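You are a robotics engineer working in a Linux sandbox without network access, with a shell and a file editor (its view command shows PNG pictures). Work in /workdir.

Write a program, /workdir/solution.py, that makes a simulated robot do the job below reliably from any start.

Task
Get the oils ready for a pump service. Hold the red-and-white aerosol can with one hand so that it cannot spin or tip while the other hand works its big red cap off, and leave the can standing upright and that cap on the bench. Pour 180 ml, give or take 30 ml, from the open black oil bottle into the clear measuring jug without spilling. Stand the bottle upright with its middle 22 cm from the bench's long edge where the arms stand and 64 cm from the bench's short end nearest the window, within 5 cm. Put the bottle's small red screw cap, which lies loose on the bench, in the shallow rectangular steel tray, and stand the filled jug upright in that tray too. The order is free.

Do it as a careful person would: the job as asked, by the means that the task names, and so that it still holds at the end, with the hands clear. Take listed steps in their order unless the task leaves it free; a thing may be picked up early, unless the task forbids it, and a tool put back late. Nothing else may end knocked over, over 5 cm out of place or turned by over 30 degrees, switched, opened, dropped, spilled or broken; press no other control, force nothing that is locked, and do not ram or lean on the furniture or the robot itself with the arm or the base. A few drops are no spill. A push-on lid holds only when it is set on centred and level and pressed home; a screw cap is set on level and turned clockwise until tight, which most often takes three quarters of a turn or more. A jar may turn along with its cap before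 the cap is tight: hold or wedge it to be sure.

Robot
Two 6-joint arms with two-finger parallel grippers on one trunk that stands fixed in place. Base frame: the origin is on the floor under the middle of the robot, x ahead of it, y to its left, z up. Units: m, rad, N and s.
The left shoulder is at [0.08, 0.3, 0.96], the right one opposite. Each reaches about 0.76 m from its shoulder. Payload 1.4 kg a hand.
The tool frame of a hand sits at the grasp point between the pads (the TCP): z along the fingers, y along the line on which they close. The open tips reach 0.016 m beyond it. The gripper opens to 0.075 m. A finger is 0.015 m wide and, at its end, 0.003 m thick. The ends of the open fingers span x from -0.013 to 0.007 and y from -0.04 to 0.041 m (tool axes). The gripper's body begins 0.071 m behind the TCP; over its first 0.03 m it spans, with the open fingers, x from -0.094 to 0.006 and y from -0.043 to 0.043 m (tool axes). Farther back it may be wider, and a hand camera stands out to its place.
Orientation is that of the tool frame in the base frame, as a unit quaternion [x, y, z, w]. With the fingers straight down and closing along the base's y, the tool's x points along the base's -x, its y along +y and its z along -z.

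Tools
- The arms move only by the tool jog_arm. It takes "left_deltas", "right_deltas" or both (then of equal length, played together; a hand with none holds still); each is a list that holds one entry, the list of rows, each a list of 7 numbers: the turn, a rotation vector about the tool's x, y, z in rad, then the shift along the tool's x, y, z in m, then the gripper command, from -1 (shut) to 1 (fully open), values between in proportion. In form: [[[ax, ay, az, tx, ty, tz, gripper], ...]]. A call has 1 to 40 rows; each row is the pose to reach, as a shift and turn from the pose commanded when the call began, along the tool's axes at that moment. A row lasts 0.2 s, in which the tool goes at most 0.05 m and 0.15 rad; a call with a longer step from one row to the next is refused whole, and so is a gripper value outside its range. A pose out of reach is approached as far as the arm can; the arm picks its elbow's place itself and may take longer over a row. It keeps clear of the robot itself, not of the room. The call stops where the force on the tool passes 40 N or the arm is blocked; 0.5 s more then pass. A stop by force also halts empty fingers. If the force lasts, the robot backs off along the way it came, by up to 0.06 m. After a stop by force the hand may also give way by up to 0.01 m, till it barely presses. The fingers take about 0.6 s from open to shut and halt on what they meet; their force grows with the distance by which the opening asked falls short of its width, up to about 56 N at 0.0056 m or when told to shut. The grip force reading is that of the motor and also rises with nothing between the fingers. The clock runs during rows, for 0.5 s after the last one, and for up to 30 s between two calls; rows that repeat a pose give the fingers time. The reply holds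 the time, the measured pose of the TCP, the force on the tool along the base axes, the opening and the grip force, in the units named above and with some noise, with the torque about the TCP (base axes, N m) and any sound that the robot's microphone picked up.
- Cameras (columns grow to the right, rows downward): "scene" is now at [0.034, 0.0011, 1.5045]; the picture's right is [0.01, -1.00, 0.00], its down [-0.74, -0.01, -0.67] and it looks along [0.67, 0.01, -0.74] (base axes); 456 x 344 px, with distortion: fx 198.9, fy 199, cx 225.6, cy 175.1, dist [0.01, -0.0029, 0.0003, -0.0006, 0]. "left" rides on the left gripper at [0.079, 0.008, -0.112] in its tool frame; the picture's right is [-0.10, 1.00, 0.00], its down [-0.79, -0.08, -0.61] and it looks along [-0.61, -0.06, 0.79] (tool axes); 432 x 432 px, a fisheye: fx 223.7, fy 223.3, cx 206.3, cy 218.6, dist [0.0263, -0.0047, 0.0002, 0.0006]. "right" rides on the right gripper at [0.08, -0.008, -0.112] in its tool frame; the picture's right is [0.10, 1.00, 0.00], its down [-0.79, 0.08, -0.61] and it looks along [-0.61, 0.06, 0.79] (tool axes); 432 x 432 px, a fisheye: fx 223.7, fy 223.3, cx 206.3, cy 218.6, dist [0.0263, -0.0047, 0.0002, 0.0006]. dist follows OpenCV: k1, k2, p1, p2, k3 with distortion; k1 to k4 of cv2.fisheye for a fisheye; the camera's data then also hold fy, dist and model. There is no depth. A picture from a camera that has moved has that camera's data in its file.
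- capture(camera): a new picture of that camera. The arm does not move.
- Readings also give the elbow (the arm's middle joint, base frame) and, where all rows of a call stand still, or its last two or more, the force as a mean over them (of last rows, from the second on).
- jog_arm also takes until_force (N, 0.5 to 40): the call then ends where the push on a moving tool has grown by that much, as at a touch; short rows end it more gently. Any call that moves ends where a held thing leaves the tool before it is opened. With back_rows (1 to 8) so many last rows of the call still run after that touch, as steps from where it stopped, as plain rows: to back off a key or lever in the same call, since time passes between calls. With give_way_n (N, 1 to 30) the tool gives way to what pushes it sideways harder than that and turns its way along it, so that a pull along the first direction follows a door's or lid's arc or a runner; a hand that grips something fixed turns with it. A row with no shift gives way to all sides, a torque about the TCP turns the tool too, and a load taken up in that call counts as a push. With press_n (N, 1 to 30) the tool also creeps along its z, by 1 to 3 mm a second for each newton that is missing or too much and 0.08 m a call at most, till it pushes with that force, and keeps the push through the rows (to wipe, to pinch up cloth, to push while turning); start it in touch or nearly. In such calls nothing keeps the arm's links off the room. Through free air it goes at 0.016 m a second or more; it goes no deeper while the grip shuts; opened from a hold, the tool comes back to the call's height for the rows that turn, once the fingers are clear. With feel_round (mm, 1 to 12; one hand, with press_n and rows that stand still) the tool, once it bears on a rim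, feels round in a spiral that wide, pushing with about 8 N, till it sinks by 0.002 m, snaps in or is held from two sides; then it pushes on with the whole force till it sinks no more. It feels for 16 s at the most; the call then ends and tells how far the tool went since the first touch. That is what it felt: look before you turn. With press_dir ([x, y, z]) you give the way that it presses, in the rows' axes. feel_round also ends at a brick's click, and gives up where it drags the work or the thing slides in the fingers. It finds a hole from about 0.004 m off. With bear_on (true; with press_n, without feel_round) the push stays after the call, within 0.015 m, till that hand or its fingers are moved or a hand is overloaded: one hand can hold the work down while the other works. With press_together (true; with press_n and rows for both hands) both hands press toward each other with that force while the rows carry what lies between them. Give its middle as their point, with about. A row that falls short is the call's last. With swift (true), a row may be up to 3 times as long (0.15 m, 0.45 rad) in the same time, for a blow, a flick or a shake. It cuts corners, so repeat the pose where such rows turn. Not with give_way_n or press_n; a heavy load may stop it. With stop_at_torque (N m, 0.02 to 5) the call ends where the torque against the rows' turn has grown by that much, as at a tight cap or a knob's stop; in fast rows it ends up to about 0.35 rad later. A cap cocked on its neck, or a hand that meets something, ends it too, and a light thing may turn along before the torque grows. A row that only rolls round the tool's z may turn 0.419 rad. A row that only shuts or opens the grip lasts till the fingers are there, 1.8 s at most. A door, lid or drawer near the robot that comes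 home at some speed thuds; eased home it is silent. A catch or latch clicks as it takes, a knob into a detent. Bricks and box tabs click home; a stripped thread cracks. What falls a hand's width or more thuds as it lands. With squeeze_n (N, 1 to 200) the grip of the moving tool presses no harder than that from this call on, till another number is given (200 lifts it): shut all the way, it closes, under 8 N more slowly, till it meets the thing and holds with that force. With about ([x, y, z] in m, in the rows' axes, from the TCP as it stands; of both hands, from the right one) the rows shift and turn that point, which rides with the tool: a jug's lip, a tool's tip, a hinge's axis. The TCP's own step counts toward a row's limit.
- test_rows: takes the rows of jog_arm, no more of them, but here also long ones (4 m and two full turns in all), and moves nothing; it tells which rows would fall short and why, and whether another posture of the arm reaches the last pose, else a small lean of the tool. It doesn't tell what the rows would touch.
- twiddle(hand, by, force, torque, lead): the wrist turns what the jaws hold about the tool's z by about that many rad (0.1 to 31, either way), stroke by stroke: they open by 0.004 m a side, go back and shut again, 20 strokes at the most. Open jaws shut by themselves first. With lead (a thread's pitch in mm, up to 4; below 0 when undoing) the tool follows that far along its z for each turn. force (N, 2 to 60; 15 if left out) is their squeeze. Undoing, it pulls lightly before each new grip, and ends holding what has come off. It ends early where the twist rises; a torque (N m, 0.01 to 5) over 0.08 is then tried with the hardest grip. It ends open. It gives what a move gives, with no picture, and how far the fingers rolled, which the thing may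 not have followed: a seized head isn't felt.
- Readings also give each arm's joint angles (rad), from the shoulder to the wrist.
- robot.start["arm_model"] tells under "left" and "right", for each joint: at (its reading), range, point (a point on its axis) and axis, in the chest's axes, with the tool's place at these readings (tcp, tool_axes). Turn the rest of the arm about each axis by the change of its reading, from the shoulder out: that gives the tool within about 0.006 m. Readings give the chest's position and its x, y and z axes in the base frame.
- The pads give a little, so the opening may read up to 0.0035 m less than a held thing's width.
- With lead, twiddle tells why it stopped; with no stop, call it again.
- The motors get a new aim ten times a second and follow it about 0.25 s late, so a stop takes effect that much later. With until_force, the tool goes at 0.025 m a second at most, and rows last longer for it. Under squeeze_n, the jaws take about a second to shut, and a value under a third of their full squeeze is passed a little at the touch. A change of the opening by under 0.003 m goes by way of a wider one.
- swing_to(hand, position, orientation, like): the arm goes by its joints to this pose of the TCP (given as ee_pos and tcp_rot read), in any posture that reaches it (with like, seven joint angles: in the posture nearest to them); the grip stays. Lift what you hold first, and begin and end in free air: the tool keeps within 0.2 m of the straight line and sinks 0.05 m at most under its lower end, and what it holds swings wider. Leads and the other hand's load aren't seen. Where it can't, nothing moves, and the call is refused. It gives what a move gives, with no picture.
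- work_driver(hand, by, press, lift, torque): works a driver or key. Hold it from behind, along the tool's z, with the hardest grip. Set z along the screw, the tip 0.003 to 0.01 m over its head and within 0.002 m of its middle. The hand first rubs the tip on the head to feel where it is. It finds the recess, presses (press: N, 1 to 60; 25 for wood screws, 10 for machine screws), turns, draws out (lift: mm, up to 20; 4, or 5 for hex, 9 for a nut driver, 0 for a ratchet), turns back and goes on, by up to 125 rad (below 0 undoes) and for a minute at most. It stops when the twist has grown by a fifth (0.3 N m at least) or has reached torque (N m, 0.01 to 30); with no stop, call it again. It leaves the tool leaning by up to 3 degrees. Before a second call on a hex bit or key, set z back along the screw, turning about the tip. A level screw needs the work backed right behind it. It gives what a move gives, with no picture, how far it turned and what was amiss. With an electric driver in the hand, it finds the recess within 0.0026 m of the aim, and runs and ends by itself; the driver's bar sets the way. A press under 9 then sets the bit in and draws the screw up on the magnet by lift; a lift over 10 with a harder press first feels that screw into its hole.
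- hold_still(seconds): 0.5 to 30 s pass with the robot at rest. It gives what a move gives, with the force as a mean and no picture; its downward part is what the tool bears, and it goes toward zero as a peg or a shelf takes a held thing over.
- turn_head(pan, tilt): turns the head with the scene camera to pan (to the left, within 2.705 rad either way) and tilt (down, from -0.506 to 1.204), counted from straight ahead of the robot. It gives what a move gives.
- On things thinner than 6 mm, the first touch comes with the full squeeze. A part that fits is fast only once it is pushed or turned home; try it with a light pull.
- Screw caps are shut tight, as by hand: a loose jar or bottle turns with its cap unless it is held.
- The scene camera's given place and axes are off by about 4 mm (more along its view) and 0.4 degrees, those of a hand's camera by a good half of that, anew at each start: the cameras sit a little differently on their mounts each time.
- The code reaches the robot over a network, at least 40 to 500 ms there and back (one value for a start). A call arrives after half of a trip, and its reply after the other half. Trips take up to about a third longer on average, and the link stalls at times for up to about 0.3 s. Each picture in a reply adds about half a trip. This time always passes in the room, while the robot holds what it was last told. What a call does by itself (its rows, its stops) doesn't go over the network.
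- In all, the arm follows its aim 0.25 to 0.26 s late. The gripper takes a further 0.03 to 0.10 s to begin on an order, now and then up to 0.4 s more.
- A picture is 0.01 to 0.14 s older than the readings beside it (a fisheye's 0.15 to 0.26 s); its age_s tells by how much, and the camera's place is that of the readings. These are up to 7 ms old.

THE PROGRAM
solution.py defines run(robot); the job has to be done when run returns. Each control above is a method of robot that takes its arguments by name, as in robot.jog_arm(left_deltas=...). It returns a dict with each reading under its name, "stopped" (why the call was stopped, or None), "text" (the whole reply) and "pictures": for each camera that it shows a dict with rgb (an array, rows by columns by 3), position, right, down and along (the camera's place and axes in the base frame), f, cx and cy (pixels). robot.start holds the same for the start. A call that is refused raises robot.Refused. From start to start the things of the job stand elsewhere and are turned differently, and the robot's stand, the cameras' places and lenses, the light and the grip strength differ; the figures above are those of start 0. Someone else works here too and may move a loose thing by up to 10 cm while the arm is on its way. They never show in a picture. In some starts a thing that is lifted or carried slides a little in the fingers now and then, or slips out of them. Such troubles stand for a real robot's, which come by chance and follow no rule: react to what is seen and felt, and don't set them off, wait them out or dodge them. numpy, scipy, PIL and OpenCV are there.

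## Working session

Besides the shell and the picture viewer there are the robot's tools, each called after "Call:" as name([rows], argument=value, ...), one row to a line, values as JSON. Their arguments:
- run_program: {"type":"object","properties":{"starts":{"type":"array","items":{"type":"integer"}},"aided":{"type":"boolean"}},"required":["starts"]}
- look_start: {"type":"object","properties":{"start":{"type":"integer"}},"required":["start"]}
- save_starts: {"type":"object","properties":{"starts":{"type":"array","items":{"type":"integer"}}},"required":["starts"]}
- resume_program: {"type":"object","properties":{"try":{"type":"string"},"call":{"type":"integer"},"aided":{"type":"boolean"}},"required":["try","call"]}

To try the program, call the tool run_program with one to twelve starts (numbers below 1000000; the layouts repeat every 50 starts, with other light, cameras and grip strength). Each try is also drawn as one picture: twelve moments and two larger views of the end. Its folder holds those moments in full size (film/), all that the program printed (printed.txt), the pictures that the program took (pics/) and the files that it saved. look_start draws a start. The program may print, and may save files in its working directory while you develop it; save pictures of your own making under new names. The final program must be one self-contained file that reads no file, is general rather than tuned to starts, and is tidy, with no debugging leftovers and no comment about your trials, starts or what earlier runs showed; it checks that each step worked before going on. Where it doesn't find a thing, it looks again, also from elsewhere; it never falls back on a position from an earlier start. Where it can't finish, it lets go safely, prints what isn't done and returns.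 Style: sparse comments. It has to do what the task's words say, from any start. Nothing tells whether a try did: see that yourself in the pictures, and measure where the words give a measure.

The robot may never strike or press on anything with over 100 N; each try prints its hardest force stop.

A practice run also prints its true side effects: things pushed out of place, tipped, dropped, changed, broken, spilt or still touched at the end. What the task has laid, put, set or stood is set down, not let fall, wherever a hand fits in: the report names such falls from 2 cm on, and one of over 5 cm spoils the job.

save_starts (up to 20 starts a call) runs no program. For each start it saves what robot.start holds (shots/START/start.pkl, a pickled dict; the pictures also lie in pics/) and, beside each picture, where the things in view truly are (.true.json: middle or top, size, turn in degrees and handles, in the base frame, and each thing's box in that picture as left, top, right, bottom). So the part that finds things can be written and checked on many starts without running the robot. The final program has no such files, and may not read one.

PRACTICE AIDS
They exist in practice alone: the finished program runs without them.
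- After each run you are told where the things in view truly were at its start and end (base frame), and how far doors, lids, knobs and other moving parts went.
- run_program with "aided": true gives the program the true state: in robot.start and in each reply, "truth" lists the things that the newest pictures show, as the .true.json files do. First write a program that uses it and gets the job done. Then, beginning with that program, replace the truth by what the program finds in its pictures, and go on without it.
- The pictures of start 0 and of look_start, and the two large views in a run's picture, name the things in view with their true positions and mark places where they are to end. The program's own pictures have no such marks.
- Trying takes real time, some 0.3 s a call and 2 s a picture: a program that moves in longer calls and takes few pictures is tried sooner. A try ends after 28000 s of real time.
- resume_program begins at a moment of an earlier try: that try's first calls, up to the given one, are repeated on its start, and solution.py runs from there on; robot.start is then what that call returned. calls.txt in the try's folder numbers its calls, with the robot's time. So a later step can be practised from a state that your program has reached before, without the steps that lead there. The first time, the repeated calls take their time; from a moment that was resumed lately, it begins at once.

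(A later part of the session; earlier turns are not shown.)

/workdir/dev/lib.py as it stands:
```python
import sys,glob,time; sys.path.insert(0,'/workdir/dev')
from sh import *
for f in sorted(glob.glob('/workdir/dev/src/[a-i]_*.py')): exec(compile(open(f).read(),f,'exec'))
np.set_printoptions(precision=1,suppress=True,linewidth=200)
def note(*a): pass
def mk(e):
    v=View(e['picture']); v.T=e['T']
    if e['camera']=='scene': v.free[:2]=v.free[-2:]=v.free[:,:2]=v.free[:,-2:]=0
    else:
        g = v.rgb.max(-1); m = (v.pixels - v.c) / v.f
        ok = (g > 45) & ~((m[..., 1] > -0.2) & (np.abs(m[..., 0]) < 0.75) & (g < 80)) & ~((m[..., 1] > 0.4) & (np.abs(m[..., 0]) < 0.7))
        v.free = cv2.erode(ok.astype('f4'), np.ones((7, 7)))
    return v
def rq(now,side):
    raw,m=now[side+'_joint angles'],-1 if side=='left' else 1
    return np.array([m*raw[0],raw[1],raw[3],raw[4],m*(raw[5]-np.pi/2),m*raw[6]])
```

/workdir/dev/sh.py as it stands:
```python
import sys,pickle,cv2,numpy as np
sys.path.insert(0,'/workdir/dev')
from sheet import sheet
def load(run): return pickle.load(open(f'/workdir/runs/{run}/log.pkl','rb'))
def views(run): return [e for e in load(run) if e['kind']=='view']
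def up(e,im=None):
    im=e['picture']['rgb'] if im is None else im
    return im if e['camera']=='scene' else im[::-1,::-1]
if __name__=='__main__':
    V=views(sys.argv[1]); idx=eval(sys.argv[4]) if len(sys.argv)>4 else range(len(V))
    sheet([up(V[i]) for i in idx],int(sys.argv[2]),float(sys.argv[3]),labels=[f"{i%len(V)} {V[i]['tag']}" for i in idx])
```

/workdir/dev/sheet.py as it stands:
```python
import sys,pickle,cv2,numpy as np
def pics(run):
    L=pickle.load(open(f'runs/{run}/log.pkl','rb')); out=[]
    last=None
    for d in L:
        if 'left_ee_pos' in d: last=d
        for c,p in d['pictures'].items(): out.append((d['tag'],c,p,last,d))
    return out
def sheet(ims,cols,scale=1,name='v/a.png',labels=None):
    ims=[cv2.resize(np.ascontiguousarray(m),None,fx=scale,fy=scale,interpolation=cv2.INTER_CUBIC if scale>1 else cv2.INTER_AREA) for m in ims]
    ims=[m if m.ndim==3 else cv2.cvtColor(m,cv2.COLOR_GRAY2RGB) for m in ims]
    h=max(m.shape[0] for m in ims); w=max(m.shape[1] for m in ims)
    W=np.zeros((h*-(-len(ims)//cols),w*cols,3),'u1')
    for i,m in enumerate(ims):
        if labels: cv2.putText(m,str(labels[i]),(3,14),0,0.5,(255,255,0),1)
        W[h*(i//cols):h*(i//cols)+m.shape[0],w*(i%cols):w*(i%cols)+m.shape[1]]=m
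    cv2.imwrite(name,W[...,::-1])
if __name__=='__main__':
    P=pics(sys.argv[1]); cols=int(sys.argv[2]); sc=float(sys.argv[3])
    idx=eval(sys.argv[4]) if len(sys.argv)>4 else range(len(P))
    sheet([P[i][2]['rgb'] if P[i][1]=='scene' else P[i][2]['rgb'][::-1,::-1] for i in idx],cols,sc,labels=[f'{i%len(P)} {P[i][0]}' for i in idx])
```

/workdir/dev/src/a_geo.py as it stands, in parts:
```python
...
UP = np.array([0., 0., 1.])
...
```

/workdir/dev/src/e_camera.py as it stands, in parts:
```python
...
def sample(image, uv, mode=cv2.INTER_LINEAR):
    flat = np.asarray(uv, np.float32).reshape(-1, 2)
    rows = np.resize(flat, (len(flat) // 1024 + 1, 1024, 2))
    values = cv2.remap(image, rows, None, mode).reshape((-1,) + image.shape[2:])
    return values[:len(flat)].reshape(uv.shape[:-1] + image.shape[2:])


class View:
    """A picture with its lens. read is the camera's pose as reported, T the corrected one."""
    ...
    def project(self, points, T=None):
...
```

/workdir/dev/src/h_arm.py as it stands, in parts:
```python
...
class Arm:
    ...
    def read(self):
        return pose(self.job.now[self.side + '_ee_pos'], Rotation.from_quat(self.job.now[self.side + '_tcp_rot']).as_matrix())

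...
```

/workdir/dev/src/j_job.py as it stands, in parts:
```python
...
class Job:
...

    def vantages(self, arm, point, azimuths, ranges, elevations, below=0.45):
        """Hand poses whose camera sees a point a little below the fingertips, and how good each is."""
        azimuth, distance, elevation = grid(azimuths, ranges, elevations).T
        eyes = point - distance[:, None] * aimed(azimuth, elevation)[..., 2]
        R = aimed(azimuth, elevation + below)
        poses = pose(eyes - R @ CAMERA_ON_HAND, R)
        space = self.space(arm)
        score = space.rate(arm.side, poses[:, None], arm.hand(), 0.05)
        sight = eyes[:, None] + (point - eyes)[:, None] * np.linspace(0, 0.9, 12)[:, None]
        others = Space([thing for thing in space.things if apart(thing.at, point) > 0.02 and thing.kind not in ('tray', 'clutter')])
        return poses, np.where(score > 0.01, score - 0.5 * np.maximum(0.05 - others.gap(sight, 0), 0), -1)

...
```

Call:
run_program(starts=[52,53,54,55,56,57,58,59,60,61,62,63], aided=true)

```text
start 52: the program ran to its end; ended at 118 s after 37 calls; force stops 0; side effects: none; picture: runs/012_start52/film.png
truly, at the start (base frame, m): penetrating oil can middle [0.474, -0.224, 0.861], turned 111.0 degrees; motor oil bottle middle [0.566, -0.049, 0.891], turned -27.0 degrees; measuring jug middle [0.594, 0.113, 0.852], turned 90.0 degrees; front strip of the bench top [0.465, -0.04, 0.78], turned -90.0 degrees; lid middle [0.45, 0.02, 0.791], turned -90.0 degrees; steel parts tray middle [0.423, 0.235, 0.791], turned -107.0 degrees; steel parts tray top [0.423, 0.235, 0.782], turned -107.0 degrees; lid middle [0.474, -0.224, 0.933], turned 111.0 degrees; 24 mm spanner middle [0.63, -0.372, 0.787], turned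 -88.0 degrees; short T-spanner middle [0.694, 0.51, 0.786], turned 18.0 degrees; loose clutch middle [0.796, 0.321, 0.785], turned -90.0 degrees; clutch rotor middle [0.575, 0.675, 0.84], turned to -0.0 degrees (shut 0.0, open 360.0); stripped engine middle [0.601, 0.697, 0.844], turned -90.0 degrees
truly, at the end (base frame, m): penetrating oil can middle [0.474, -0.224, 0.861], turned 111.0 degrees; motor oil bottle middle [0.566, -0.049, 0.891], turned -27.0 degrees; measuring jug middle [0.668, 0.173, 0.852], turned 87.0 degrees; front strip of the bench top [0.465, -0.04, 0.78], turned -90.0 degrees; lid middle [0.45, 0.02, 0.791], turned -90.0 degrees; steel parts tray middle [0.423, 0.235, 0.791], turned -107.0 degrees; steel parts tray top [0.423, 0.235, 0.782], turned -107.0 degrees; lid middle [0.474, -0.224, 0.933], turned 111.0 degrees; 24 mm spanner middle [0.63, -0.372, 0.787], turned -88.0 degrees
truly, parts that move: clutch rotor turns from 0 (shut) to 360 (open) degrees: -0 at the start, -0 to -0 on the way, -0 at the end; primer bulb slides from 0 (shut) to 6 (open) mm: -0 at the start, -0 to -0 on the way, -0 at the end; clutch drum turns from 0 (shut) to 360 (open) degrees: 0 at the start, 0 to 0 on the way, 0 at the end

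start 53: the program ran to its end; ended at 114 s after 37 calls; force stops 0; side effects: none; picture: runs/012_start53/film.png
truly, at the start (base frame, m): penetrating oil can middle [0.48, -0.274, 0.861], turned -121.0 degrees; motor oil bottle middle [0.507, -0.13, 0.891], turned -120.0 degrees; measuring jug middle [0.52, 0.065, 0.852], turned -90.0 degrees; front strip of the bench top [0.465, -0.09, 0.78], turned -90.0 degrees; lid middle [0.45, -0.03, 0.791], turned -90.0 degrees; steel parts tray middle [0.428, 0.279, 0.791], turned -143.0 degrees; steel parts tray top [0.428, 0.279, 0.782], turned -143.0 degrees; lid middle [0.48, -0.274, 0.933], turned -121.0 degrees; short T-spanner middle [0.694, 0.46, 0.786], turned 18.0 degrees; 24 mm spanner middle [0.63, -0.422, 0.787], turned -88.0 degrees; clutch rotor middle [0.575, 0.625, 0.84], turned to -0.0 degrees (shut 0.0, open 360.0); stripped engine middle [0.601, 0.647, 0.844], turned -90.0 degrees; primer bulb middle [0.545, 0.688, 0.873], slid to -0.0 (shut 0.0, open 0.006); loose clutch middle [0.796, 0.271, 0.785], turned -90.0 degrees
truly, at the end (base frame, m): penetrating oil can middle [0.48, -0.274, 0.861], turned -121.0 degrees; motor oil bottle middle [0.507, -0.13, 0.891], turned -120.0 degrees; measuring jug middle [0.52, 0.065, 0.852], turned -90.0 degrees; front strip of the bench top [0.465, -0.09, 0.78], turned -90.0 degrees; lid middle [0.45, -0.03, 0.791], turned -90.0 degrees; steel parts tray middle [0.428, 0.279, 0.791], turned -143.0 degrees; steel parts tray top [0.428, 0.279, 0.782], turned -143.0 degrees; lid middle [0.48, -0.274, 0.933], turned -121.0 degrees; 24 mm spanner middle [0.63, -0.422, 0.787], turned -88.0 degrees; primer bulb middle [0.545, 0.688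, 0.873], slid to -0.0 (shut 0.0, open 0.006)
truly, parts that move: clutch rotor turns from 0 (shut) to 360 (open) degrees: -0 at the start, -0 to -0 on the way, -0 at the end; primer bulb slides from 0 (shut) to 6 (open) mm: -0 at the start, -0 to -0 on the way, -0 at the end; clutch drum turns from 0 (shut) to 360 (open) degrees: 0 at the start, 0 to 0 on the way, 0 at the end

start 54: the program ran to its end; ended at 123 s after 39 calls; force stops 0; side effects: none; picture: runs/012_start54/film.png
truly, at the start (base frame, m): penetrating oil can middle [0.583, -0.255, 0.861], turned 109.0 degrees; motor oil bottle middle [0.599, -0.114, 0.891], turned 0.0 degrees; measuring jug middle [0.504, 0.027, 0.852], turned 5.0 degrees; front strip of the bench top [0.515, -0.14, 0.78], turned -90.0 degrees; lid middle [0.5, -0.08, 0.791], turned -90.0 degrees; steel parts tray middle [0.474, 0.222, 0.791], turned -170.0 degrees; steel parts tray top [0.474, 0.222, 0.782], turned -170.0 degrees; lid middle [0.583, -0.255, 0.933], turned 109.0 degrees; 24 mm spanner middle [0.68, -0.472, 0.787], turned -88.0 degrees; clutch rotor middle [0.625, 0.575, 0.84], turned to -0.0 degrees (shut 0.0, open 360.0); short T-spanner middle [0.744, 0.41, 0.786], turned 18.0 degrees; primer bulb middle [0.595, 0.638, 0.873], slid to -0.0 (shut 0.0, open 0.006); stripped engine middle [0.651, 0.597, 0.844], turned -90.0 degrees; choke lever middle [0.637, 0.671, 0.893], turned to 0.0 degrees (shut 0.0, open 60.0)
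truly, at the end (base frame, m): penetrating oil can middle [0.583, -0.255, 0.861], turned 109.0 degrees; motor oil bottle middle [0.599, -0.114, 0.891], turned 0.0 degrees; measuring jug middle [0.504, 0.027, 0.852], turned 5.0 degrees; front strip of the bench top [0.515, -0.14, 0.78], turned -90.0 degrees; lid middle [0.5, -0.08, 0.791], turned -90.0 degrees; steel parts tray middle [0.474, 0.222, 0.791], turned -170.0 degrees; steel parts tray top [0.474, 0.222, 0.782], turned -170.0 degrees; lid middle [0.583, -0.255, 0.933], turned 109.0 degrees; 24 mm spanner middle [0.68, -0.472, 0.787], turned -88.0 degrees; small screwdriver middle [0.795, -0.051, 0.786], turned 162.0 degrees; long T-spanner middle [0.902, -0.114, 0.796], turned 16.0 degrees; 4.5 mm T-handle hex key middle [0.866, -0.132, 0.785], turned -80.0 degrees
truly, parts that move: clutch rotor turns from 0 (shut) to 360 (open) degrees: -0 at the start, -0 to -0 on the way, -0 at the end; primer bulb slides from 0 (shut) to 6 (open) mm: -0 at the start, -0 to -0 on the way, -0 at the end; choke lever turns from 0 (shut) to 60 (open) degrees: 0 at the start, 0 to 0 on the way, 0 at the end

start 55: the program ran to its end; ended at 120 s after 38 calls; force stops 0; side effects: none; picture: runs/012_start55/film.png
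truly, at the start (base frame, m): penetrating oil can middle [0.491, -0.299, 0.861], turned -8.0 degrees; motor oil bottle middle [0.593, -0.132, 0.891], turned 49.0 degrees; measuring jug middle [0.499, 0.086, 0.852], turned -12.0 degrees; front strip of the bench top [0.465, -0.09, 0.78], turned -90.0 degrees; lid middle [0.45, -0.03, 0.791], turned -90.0 degrees; steel parts tray middle [0.446, 0.297, 0.791], turned -167.0 degrees; steel parts tray top [0.446, 0.297, 0.782], turned -167.0 degrees; lid middle [0.491, -0.299, 0.933], turned -8.0 degrees; short T-spanner middle [0.694, 0.46, 0.786], turned 18.0 degrees; 24 mm spanner middle [0.63, -0.422, 0.787], turned -88.0 degrees; clutch rotor middle [0.575, 0.625, 0.84], turned to -0.0 degrees (shut 0.0, open 360.0); stripped engine middle [0.601, 0.647, 0.844], turned -90.0 degrees; loose clutch middle [0.796, 0.271, 0.785], turned -90.0 degrees; primer bulb middle [0.545, 0.688, 0.873], slid to -0.0 (shut 0.0, open 0.006)
truly, at the end (base frame, m): penetrating oil can middle [0.491, -0.299, 0.861], turned -8.0 degrees; motor oil bottle middle [0.593, -0.132, 0.891], turned 49.0 degrees; measuring jug middle [0.575, 0.085, 0.852], turned -11.0 degrees; front strip of the bench top [0.465, -0.09, 0.78], turned -90.0 degrees; lid middle [0.45, -0.03, 0.791], turned -90.0 degrees; steel parts tray middle [0.446, 0.297, 0.791], turned -167.0 degrees; steel parts tray top [0.446, 0.297, 0.782], turned -167.0 degrees; lid middle [0.491, -0.299, 0.933], turned -8.0 degrees; 24 mm spanner middle [0.63, -0.422, 0.787], turned -88.0 degrees; primer bulb middle [0.545, 0.688, 0.873], slid to -0.0 (shut 0.0, open 0.006)
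truly, parts that move: clutch rotor turns from 0 (shut) to 360 (open) degrees: -0 at the start, -0 to -0 on the way, -0 at the end; primer bulb slides from 0 (shut) to 6 (open) mm: -0 at the start, -0 to -0 on the way, -0 at the end; clutch drum turns from 0 (shut) to 360 (open) degrees: 0 at the start, 0 to 0 on the way, 0 at the end

start 56: the program ran to its end; ended at 125 s after 37 calls; force stops 0; side effects: none; picture: runs/012_start56/film.png
truly, at the start (base frame, m): penetrating oil can middle [0.418, -0.169, 0.861], turned -169.0 degrees; motor oil bottle middle [0.668, -0.159, 0.891], turned 16.0 degrees; measuring jug middle [0.491, 0.11, 0.852], turned 21.0 degrees; front strip of the bench top [0.515, -0.09, 0.78], turned -90.0 degrees; lid middle [0.5, -0.03, 0.791], turned -90.0 degrees; steel parts tray middle [0.486, 0.305, 0.791], turned 7.0 degrees; steel parts tray top [0.486, 0.305, 0.782], turned 7.0 degrees; lid middle [0.418, -0.169, 0.933], turned -169.0 degrees; 24 mm spanner middle [0.68, -0.422, 0.787], turned -88.0 degrees; short T-spanner middle [0.744, 0.46, 0.786], turned 18.0 degrees; clutch rotor middle [0.625, 0.625, 0.84], turned to -0.0 degrees (shut 0.0, open 360.0); stripped engine middle [0.651, 0.647, 0.844], turned -90.0 degrees; primer bulb middle [0.595, 0.688, 0.873], slid to -0.0 (shut 0.0, open 0.006)
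truly, at the end (base frame, m): penetrating oil can middle [0.418, -0.169, 0.861], turned -169.0 degrees; motor oil bottle middle [0.668, -0.159, 0.891], turned 16.0 degrees; measuring jug middle [0.491, 0.11, 0.852], turned 21.0 degrees; front strip of the bench top [0.515, -0.09, 0.78], turned -90.0 degrees; lid middle [0.5, -0.03, 0.791], turned -90.0 degrees; steel parts tray middle [0.486, 0.305, 0.791], turned 7.0 degrees; steel parts tray top [0.486, 0.305, 0.782], turned 7.0 degrees; lid middle [0.418, -0.169, 0.933], turned -169.0 degrees
truly, parts that move: clutch rotor turns from 0 (shut) to 360 (open) degrees: -0 at the start, -0 to -0 on the way, -0 at the end; primer bulb slides from 0 (shut) to 6 (open) mm: -0 at the start, -0 to -0 on the way, -0 at the end

start 57: the program ran to its end; ended at 138 s after 37 calls; force stops 0; side effects: none; picture: runs/012_start57/film.png
truly, at the start (base frame, m): penetrating oil can middle [0.425, -0.192, 0.861], turned -115.0 degrees; motor oil bottle middle [0.596, -0.131, 0.891], turned 177.0 degrees; measuring jug middle [0.536, 0.056, 0.852], turned 98.0 degrees; front strip of the bench top [0.465, -0.14, 0.78], turned -90.0 degrees; lid middle [0.45, -0.08, 0.791], turned -90.0 degrees; steel parts tray middle [0.456, 0.278, 0.791], turned 114.0 degrees; steel parts tray top [0.456, 0.278, 0.782], turned 114.0 degrees; lid middle [0.425, -0.192, 0.933], turned -115.0 degrees; 24 mm spanner middle [0.63, -0.472, 0.787], turned -88.0 degrees; short T-spanner middle [0.694, 0.41, 0.786], turned 18.0 degrees; clutch rotor middle [0.575, 0.575, 0.84], turned to -0.0 degrees (shut 0.0, open 360.0); stripped engine middle [0.601, 0.597, 0.844], turned -90.0 degrees; primer bulb middle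 [0.545, 0.638, 0.873], slid to -0.0 (shut 0.0, open 0.006); choke lever middle [0.587, 0.671, 0.893], turned to 0.0 degrees (shut 0.0, open 60.0); loose clutch middle [0.796, 0.221, 0.785], turned -90.0 degrees
truly, at the end (base frame, m): penetrating oil can middle [0.425, -0.192, 0.861], turned -115.0 degrees; motor oil bottle middle [0.596, -0.131, 0.891], turned 177.0 degrees; measuring jug middle [0.536, 0.056, 0.852], turned 98.0 degrees; front strip of the bench top [0.465, -0.14, 0.78], turned -90.0 degrees; lid middle [0.45, -0.08, 0.791], turned -90.0 degrees; steel parts tray middle [0.456, 0.278, 0.791], turned 114.0 degrees; steel parts tray top [0.456, 0.278, 0.782], turned 114.0 degrees; lid middle [0.425, -0.192, 0.933], turned -115.0 degrees; primer bulb middle [0.545, 0.638, 0.873], slid to -0.0 (shut 0.0, open 0.006); 24 mm spanner middle [0.63, -0.472, 0.787], turned -88.0 degrees; clutch rotor middle [0.575, 0.575, 0.84], turned to -0.0 degrees (shut 0.0, open 360.0)
truly, parts that move: clutch rotor turns from 0 (shut) to 360 (open) degrees: -0 at the start, -0 to -0 on the way, -0 at the end; primer bulb slides from 0 (shut) to 6 (open) mm: -0 at the start, -0 to -0 on the way, -0 at the end; choke lever turns from 0 (shut) to 60 (open) degrees: 0 at the start, 0 to 0 on the way, 0 at the end; clutch drum turns from 0 (shut) to 360 (open) degrees: 0 at the start, 0 to 0 on the way, 0 at the end

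start 58: the program ran to its end; ended at 121 s after 37 calls; force stops 0; side effects: none; picture: runs/012_start58/film.png
truly, at the start (base frame, m): penetrating oil can middle [0.435, -0.209, 0.861], turned 46.0 degrees; motor oil bottle middle [0.575, -0.173, 0.891], turned -131.0 degrees; measuring jug middle [0.52, 0.015, 0.852], turned -90.0 degrees; front strip of the bench top [0.465, -0.14, 0.78], turned -90.0 degrees; lid middle [0.45, -0.08, 0.791], turned -90.0 degrees; steel parts tray middle [0.457, 0.228, 0.791], turned 13.0 degrees; steel parts tray top [0.457, 0.228, 0.782], turned 13.0 degrees; lid middle [0.435, -0.209, 0.933], turned 46.0 degrees; short T-spanner middle [0.694, 0.41, 0.786], turned 18.0 degrees; clutch rotor middle [0.575, 0.575, 0.84], turned to -0.0 degrees (shut 0.0, open 360.0); stripped engine middle [0.601, 0.597, 0.844], turned -90.0 degrees; primer bulb middle [0.545, 0.638, 0.873], slid to -0.0 (shut 0.0, open 0.006); 24 mm spanner middle [0.63, -0.472, 0.787], turned -88.0 degrees; choke lever middle [0.587, 0.671, 0.893], turned to 0.0 degrees (shut 0.0, open 60.0); loose clutch middle [0.796, 0.221, 0.785], turned -90.0 degrees
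truly, at the end (base frame, m): penetrating oil can middle [0.435, -0.209, 0.861], turned 46.0 degrees; motor oil bottle middle [0.575, -0.173, 0.891], turned -131.0 degrees; measuring jug middle [0.52, 0.015, 0.852], turned -90.0 degrees; front strip of the bench top [0.465, -0.14, 0.78], turned -90.0 degrees; lid middle [0.45, -0.08, 0.791], turned -90.0 degrees; steel parts tray middle [0.457, 0.228, 0.791], turned 13.0 degrees; steel parts tray top [0.457, 0.228, 0.782], turned 13.0 degrees; lid middle [0.435, -0.209, 0.933], turned 46.0 degrees; 24 mm spanner middle [0.63, -0.472, 0.787], turned -88.0 degrees; primer bulb middle [0.545, 0.638, 0.873], slid to -0.0 (shut 0.0, open 0.006)
truly, parts that move: clutch rotor turns from 0 (shut) to 360 (open) degrees: -0 at the start, -0 to -0 on the way, -0 at the end; primer bulb slides from 0 (shut) to 6 (open) mm: -0 at the start, -0 to -0 on the way, -0 at the end; choke lever turns from 0 (shut) to 60 (open) degrees: 0 at the start, 0 to 0 on the way, 0 at the end; clutch drum turns from 0 (shut) to 360 (open) degrees: 0 at the start, 0 to 0 on the way, 0 at the end

start 59: the program ran to its end; ended at 124 s after 37 calls; force stops 0; side effects: none; picture: runs/012_start59/film.png
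truly, at the start (base frame, m): penetrating oil can middle [0.531, -0.292, 0.861], turned 12.0 degrees; motor oil bottle middle [0.404, -0.081, 0.891], turned 0.0 degrees; measuring jug middle [0.58, 0.109, 0.852], turned 99.0 degrees; front strip of the bench top [0.465, -0.04, 0.78], turned -90.0 degrees; lid middle [0.45, 0.02, 0.791], turned -90.0 degrees; steel parts tray middle [0.498, 0.431, 0.791], turned -87.0 degrees; steel parts tray top [0.498, 0.431, 0.782], turned -87.0 degrees; lid middle [0.531, -0.292, 0.933], turned 12.0 degrees; 24 mm spanner middle [0.63, -0.372, 0.787], turned -88.0 degrees; short T-spanner middle [0.694, 0.51, 0.786], turned 18.0 degrees; loose clutch middle [0.796, 0.321, 0.785], turned -90.0 degrees; clutch rotor middle [0.575, 0.675, 0.84], turned to -0.0 degrees (shut 0.0, open 360.0); stripped engine middle [0.601, 0.697, 0.844], turned -90.0 degrees
truly, at the end (base frame, m): penetrating oil can middle [0.531, -0.292, 0.861], turned 12.0 degrees; motor oil bottle middle [0.404, -0.081, 0.891], turned 0.0 degrees; measuring jug middle [0.493, 0.159, 0.852], turned 101.0 degrees; front strip of the bench top [0.465, -0.04, 0.78], turned -90.0 degrees; lid middle [0.45, 0.02, 0.791], turned -90.0 degrees; steel parts tray middle [0.498, 0.431, 0.791], turned -87.0 degrees; steel parts tray top [0.498, 0.431, 0.782], turned -87.0 degrees; lid middle [0.531, -0.292, 0.933], turned 12.0 degrees; 24 mm spanner middle [0.63, -0.372, 0.787], turned -88.0 degrees; primer bulb middle [0.545, 0.738, 0.873], slid to -0.0 (shut 0.0, open 0.006); green screwdriver middle [0.905, -0.314, 0.941], turned -58.0 degrees
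truly, parts that move: clutch rotor turns from 0 (shut) to 360 (open) degrees: -0 at the start, -0 to -0 on the way, -0 at the end; primer bulb slides from 0 (shut) to 6 (open) mm: -0 at the start, -0 to -0 on the way, -0 at the end; clutch rotor turns from 0 (shut) to 360 (open) degrees: -0 at the start, -0 to -0 on the way, -0 at the end; choke lever turns from 0 (shut) to 60 (open) degrees: 0 at the start, 0 to 0 on the way, 0 at the end; clutch drum turns from 0 (shut) to 360 (open) degrees: 0 at the start, 0 to 0 on the way, 0 at the end; clutch rotor turns from 0 (shut) to 360 (open) degrees: 0 at the start, 0 to 0 on the way, 0 at the end

start 60: the program ran to its end; ended at 129 s after 38 calls; force stops 0; side effects: none; picture: runs/012_start60/film.png
truly, at the start (base frame, m): penetrating oil can middle [0.506, -0.21, 0.861], turned -101.0 degrees; motor oil bottle middle [0.619, -0.15, 0.891], turned -57.0 degrees; measuring jug middle [0.557, 0.076, 0.852], turned 94.0 degrees; front strip of the bench top [0.465, -0.09, 0.78], turned -90.0 degrees; lid middle [0.45, -0.03, 0.791], turned -90.0 degrees; steel parts tray middle [0.526, 0.278, 0.791], turned 180.0 degrees; steel parts tray top [0.526, 0.278, 0.782], turned 180.0 degrees; lid middle [0.506, -0.21, 0.933], turned -101.0 degrees; short T-spanner middle [0.694, 0.46, 0.786], turned 18.0 degrees; 24 mm spanner middle [0.63, -0.422, 0.787], turned -88.0 degrees; clutch rotor middle [0.575, 0.625, 0.84], turned to -0.0 degrees (shut 0.0, open 360.0); stripped engine middle [0.601, 0.647, 0.844], turned -90.0 degrees; loose clutch middle [0.796, 0.271, 0.785], turned -90.0 degrees; primer bulb middle [0.545, 0.688, 0.873], slid to -0.0 (shut 0.0, open 0.006)
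truly, at the end (base frame, m): penetrating oil can middle [0.506, -0.21, 0.861], turned -101.0 degrees; motor oil bottle middle [0.619, -0.15, 0.891], turned -57.0 degrees; measuring jug middle [0.557, 0.076, 0.852], turned 94.0 degrees; front strip of the bench top [0.465, -0.09, 0.78], turned -90.0 degrees; lid middle [0.45, -0.03, 0.791], turned -90.0 degrees; steel parts tray middle [0.526, 0.278, 0.791], turned 180.0 degrees; steel parts tray top [0.526, 0.278, 0.782], turned 180.0 degrees; lid middle [0.506, -0.21, 0.933], turned -101.0 degrees; 24 mm spanner middle [0.63, -0.422, 0.787], turned -88.0 degrees; primer bulb middle [0.545, 0.688, 0.873], slid to -0.0 (shut 0.0, open 0.006)
truly, parts that move: clutch rotor turns from 0 (shut) to 360 (open) degrees: -0 at the start, -0 to -0 on the way, -0 at the end; primer bulb slides from 0 (shut) to 6 (open) mm: -0 at the start, -0 to -0 on the way, -0 at the end; clutch drum turns from 0 (shut) to 360 (open) degrees: 0 at the start, 0 to 0 on the way, 0 at the end

start 61: the program ran to its end; ended at 121 s after 38 calls; force stops 0; side effects: none; picture: runs/012_start61/film.png
truly, at the start (base frame, m): penetrating oil can middle [0.464, -0.374, 0.861], turned -81.0 degrees; motor oil bottle middle [0.522, -0.195, 0.891], turned 4.0 degrees; measuring jug middle [0.645, 0.054, 0.852], turned -2.0 degrees; front strip of the bench top [0.515, -0.14, 0.78], turned -90.0 degrees; lid middle [0.5, -0.08, 0.791], turned -90.0 degrees; steel parts tray middle [0.484, 0.304, 0.791], turned -33.0 degrees; steel parts tray top [0.484, 0.304, 0.782], turned -33.0 degrees; lid middle [0.464, -0.374, 0.933], turned -81.0 degrees; clutch rotor middle [0.625, 0.575, 0.84], turned to -0.0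 degrees (shut 0.0, open 360.0); short T-spanner middle [0.744, 0.41, 0.786], turned 18.0 degrees; primer bulb middle [0.595, 0.638, 0.873], slid to -0.0 (shut 0.0, open 0.006); stripped engine middle [0.651, 0.597, 0.844], turned -90.0 degrees; 24 mm spanner middle [0.68, -0.472, 0.787], turned -88.0 degrees; choke lever middle [0.637, 0.671, 0.893], turned to 0.0 degrees (shut 0.0, open 60.0)
truly, at the end (base frame, m): penetrating oil can middle [0.464, -0.374, 0.861], turned -81.0 degrees; motor oil bottle middle [0.522, -0.195, 0.891], turned 4.0 degrees; measuring jug middle [0.645, 0.054, 0.852], turned -2.0 degrees; front strip of the bench top [0.515, -0.14, 0.78], turned -90.0 degrees; lid middle [0.5, -0.08, 0.791], turned -90.0 degrees; steel parts tray middle [0.484, 0.304, 0.791], turned -33.0 degrees; steel parts tray top [0.484, 0.304, 0.782], turned -33.0 degrees; lid middle [0.464, -0.374, 0.933], turned -81.0 degrees; 24 mm spanner middle [0.68, -0.472, 0.787], turned -88.0 degrees
truly, parts that move: clutch rotor turns from 0 (shut) to 360 (open) degrees: -0 at the start, -0 to -0 on the way, -0 at the end; primer bulb slides from 0 (shut) to 6 (open) mm: -0 at the start, -0 to -0 on the way, -0 at the end; choke lever turns from 0 (shut) to 60 (open) degrees: 0 at the start, 0 to 0 on the way, 0 at the end; clutch drum turns from 0 (shut) to 360 (open) degrees: 0 at the start, 0 to 0 on the way, 0 at the end

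start 62: the program ran to its end; ended at 126 s after 38 calls; force stops 0; side effects: none; picture: runs/012_start62/film.png
truly, at the start (base frame, m): penetrating oil can middle [0.326, -0.291, 0.861], turned 2.0 degrees; motor oil bottle middle [0.431, -0.288, 0.891], turned -84.0 degrees; measuring jug middle [0.4, 0.075, 0.852], turned -169.0 degrees; front strip of the bench top [0.415, -0.14, 0.78], turned -90.0 degrees; lid middle [0.4, -0.08, 0.791], turned -90.0 degrees; steel parts tray middle [0.402, 0.306, 0.791], turned -60.0 degrees; steel parts tray top [0.402, 0.306, 0.782], turned -60.0 degrees; lid middle [0.326, -0.291, 0.933], turned 2.0 degrees; 24 mm spanner middle [0.58, -0.472, 0.787], turned -88.0 degrees; short T-spanner middle [0.644, 0.41, 0.786], turned 18.0 degrees; clutch rotor middle [0.525, 0.575, 0.84], turned to -0.0 degrees (shut 0.0, open 360.0); stripped engine middle [0.551, 0.597, 0.844], turned -90.0 degrees; primer bulb middle [0.495, 0.638, 0.873], slid to -0.0 (shut 0.0, open 0.006); loose clutch middle [0.746, 0.221, 0.785], turned -90.0 degrees; choke lever middle [0.537, 0.671, 0.893], turned to 0.0 degrees (shut 0.0, open 60.0); clutch drum middle [0.793, 0.364, 0.825], turned to 0.0 degrees (shut 0.0, open 360.0)
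truly, at the end (base frame, m): penetrating oil can middle [0.326, -0.291, 0.861], turned 2.0 degrees; motor oil bottle middle [0.431, -0.288, 0.891], turned -84.0 degrees; measuring jug middle [0.4, 0.075, 0.852], turned -169.0 degrees; front strip of the bench top [0.415, -0.14, 0.78], turned -90.0 degrees; lid middle [0.4, -0.08, 0.791], turned -90.0 degrees; steel parts tray middle [0.402, 0.306, 0.791], turned -60.0 degrees; steel parts tray top [0.402, 0.306, 0.782], turned -60.0 degrees; lid middle [0.326, -0.291, 0.933], turned 2.0 degrees; primer bulb middle [0.495, 0.638, 0.873], slid to -0.0 (shut 0.0, open 0.006); choke lever middle [0.537, 0.671, 0.893], turned to 0.0 degrees (shut 0.0, open 60.0); 24 mm spanner middle [0.58, -0.472, 0.787], turned -88.0 degrees; clutch rotor middle [0.525, 0.575, 0.84], turned to -0.0 degrees (shut 0.0, open 360.0); stripped engine middle [0.551, 0.597, 0.844], turned -90.0 degrees
truly, parts that move: clutch rotor turns from 0 (shut) to 360 (open) degrees: -0 at the start, -0 to -0 on the way, -0 at the end; primer bulb slides from 0 (shut) to 6 (open) mm: -0 at the start, -0 to -0 on the way, -0 at the end; choke lever turns from 0 (shut) to 60 (open) degrees: 0 at the start, 0 to 0 on the way, 0 at the end; clutch drum turns from 0 (shut) to 360 (open) degrees: 0 at the start, 0 to 0 on the way, 0 at the end

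start 63: the program ran to its end; ended at 117 s after 37 calls; force stops 0; side effects: none; picture: runs/012_start63/film.png
truly, at the start (base frame, m): penetrating oil can middle [0.526, -0.232, 0.861], turned 75.0 degrees; motor oil bottle middle [0.397, -0.088, 0.891], turned 152.0 degrees; measuring jug middle [0.515, 0.17, 0.852], turned 172.0 degrees; front strip of the bench top [0.465, -0.04, 0.78], turned -90.0 degrees; lid middle [0.45, 0.02, 0.791], turned -90.0 degrees; steel parts tray middle [0.475, 0.404, 0.791], turned -64.0 degrees; steel parts tray top [0.475, 0.404, 0.782], turned -64.0 degrees; lid middle [0.526, -0.232, 0.933], turned 75.0 degrees; 24 mm spanner middle [0.63, -0.372, 0.787], turned -88.0 degrees; short T-spanner middle [0.694, 0.51, 0.786], turned 18.0 degrees; loose clutch middle [0.796, 0.321, 0.785], turned -90.0 degrees; clutch rotor middle [0.575, 0.675, 0.84], turned to -0.0 degrees (shut 0.0, open 360.0); stripped engine middle [0.601, 0.697, 0.844], turned -90.0 degrees
truly, at the end (base frame, m): penetrating oil can middle [0.526, -0.232, 0.861], turned 75.0 degrees; motor oil bottle middle [0.397, -0.088, 0.891], turned 152.0 degrees; measuring jug middle [0.435, 0.203, 0.852], turned 170.0 degrees; front strip of the bench top [0.465, -0.04, 0.78], turned -90.0 degrees; lid middle [0.45, 0.02, 0.791], turned -90.0 degrees; steel parts tray middle [0.475, 0.404, 0.791], turned -64.0 degrees; steel parts tray top [0.475, 0.404, 0.782], turned -64.0 degrees; lid middle [0.526, -0.232, 0.933], turned 75.0 degrees; 24 mm spanner middle [0.63, -0.372, 0.787], turned -88.0 degrees; primer bulb middle [0.545, 0.738, 0.873], slid to -0.0 (shut 0.0, open 0.006)
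truly, parts that move: clutch rotor turns from 0 (shut) to 360 (open) degrees: -0 at the start, -0 to -0 on the way, -0 at the end; clutch drum turns from 0 (shut) to 360 (open) degrees: 0 at the start, 0 to 0 on the way, 0 at the end; primer bulb slides from 0 (shut) to 6 (open) mm: -0 at the start, -0 to -0 on the way, -0 at the end; choke lever turns from 0 (shut) to 60 (open) degrees: 0 at the start, 0 to 0 on the way, 0 at the end
```

```bash
cd /workdir && python dev/sh.py 012_start57 5 0.75 "[0,3]+list(range(4,16))"; grep -h "register" runs/012_start*/log.txt | awk '/failed/{f++} END{print NR,f}'
```

```text
144 10
```

View /workdir/v/a.png

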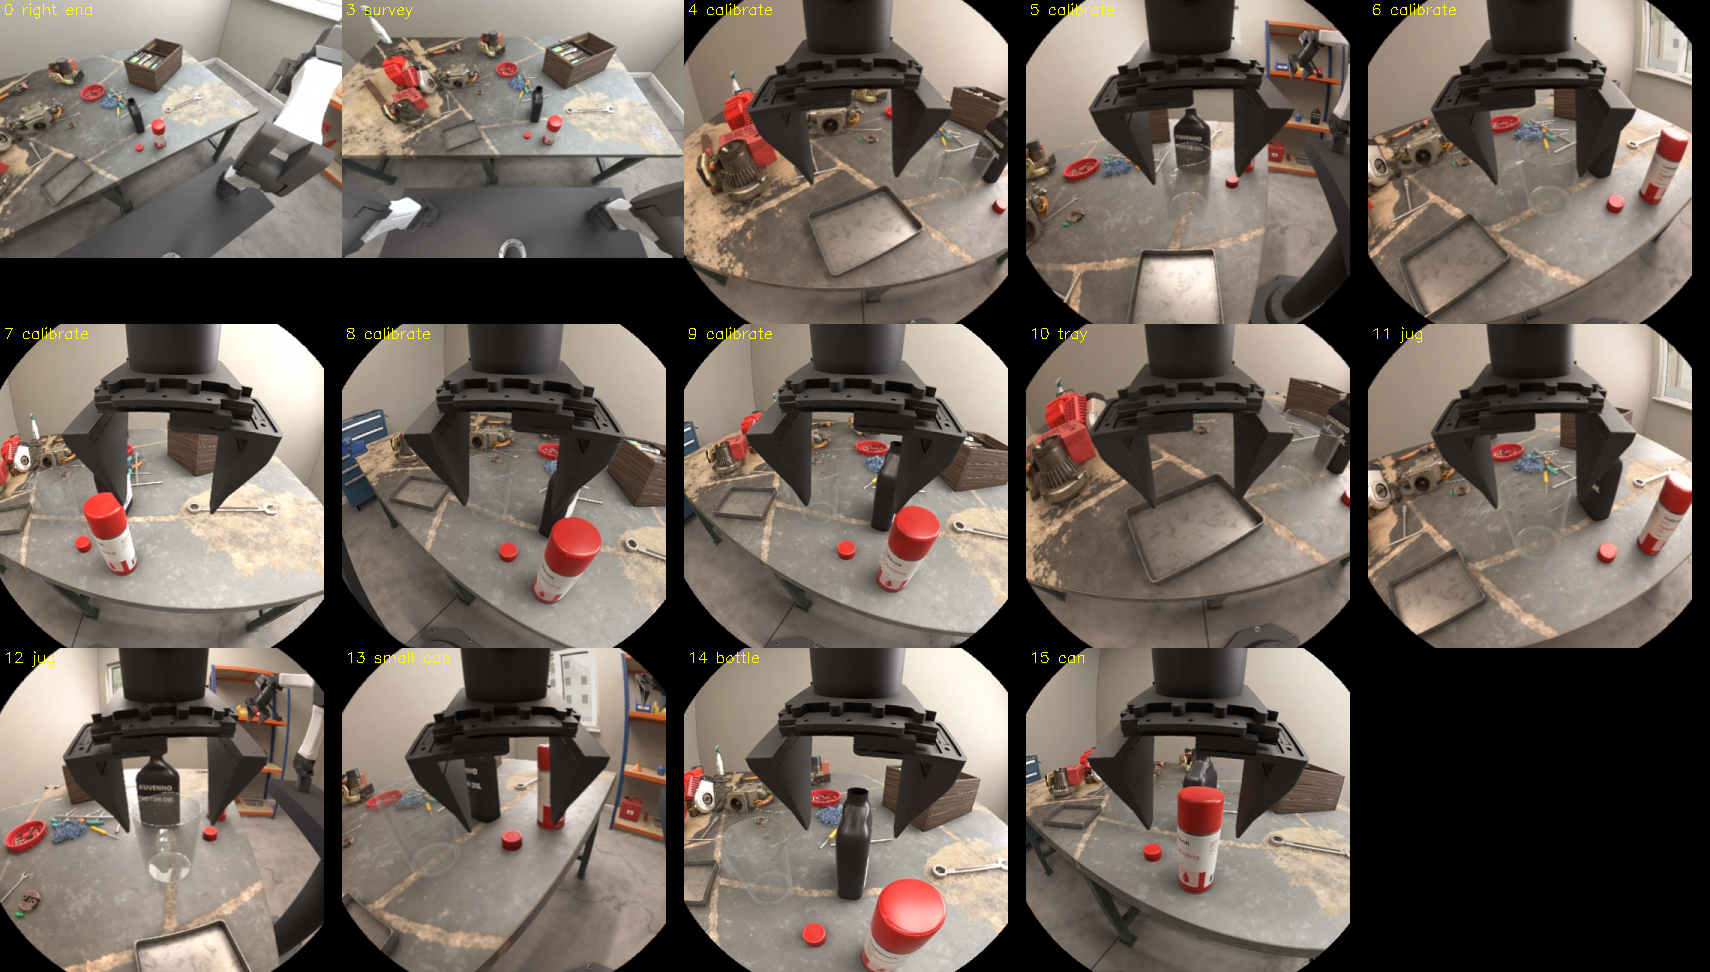

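```bash
cd /workdir && sed -i 's/elevations, below=0.45):/elevations, steeper=0.2):/; s/elevation + below)/elevation + steeper)/' dev/src/j_job.py && cat > dev/t23.py <<'E'
exec(open('/workdir/dev/lib.py').read())
# zoomed looks at tray / bottle / jug details with rulers
def crop(e,p,half,size=420):
    v=View(e['picture']); v.T=e['T']; d=np.linalg.norm(p-v.eye); z=(p-v.eye)/d; x=np.cross(z,UP); x/=np.linalg.norm(x); y=np.cross(z,x)
    g=np.linspace(-half,half,size); P=p+g[None,:,None]*x+g[:,None,None]*y
    return np.clip(sample(v.rgb,v.project(P),cv2.INTER_CUBIC),0,255).astype('u1')
if __name__=='__main__':
    ims=[]
    for s in (52,54,56,58):
        V=views(f'012_start{s}')
        for i,k,z,h in ((3,'tray',.79,.14),(10,'tray',.79,.14),(11,'jug',.85,.13),(12,'jug',.85,.13)):
            ims.append(crop(V[i],np.r_[V[i]['truth'][k][:2],z],h))
    sheet(ims,4)
E
python dev/t23.py
```

```text
(no output)
```

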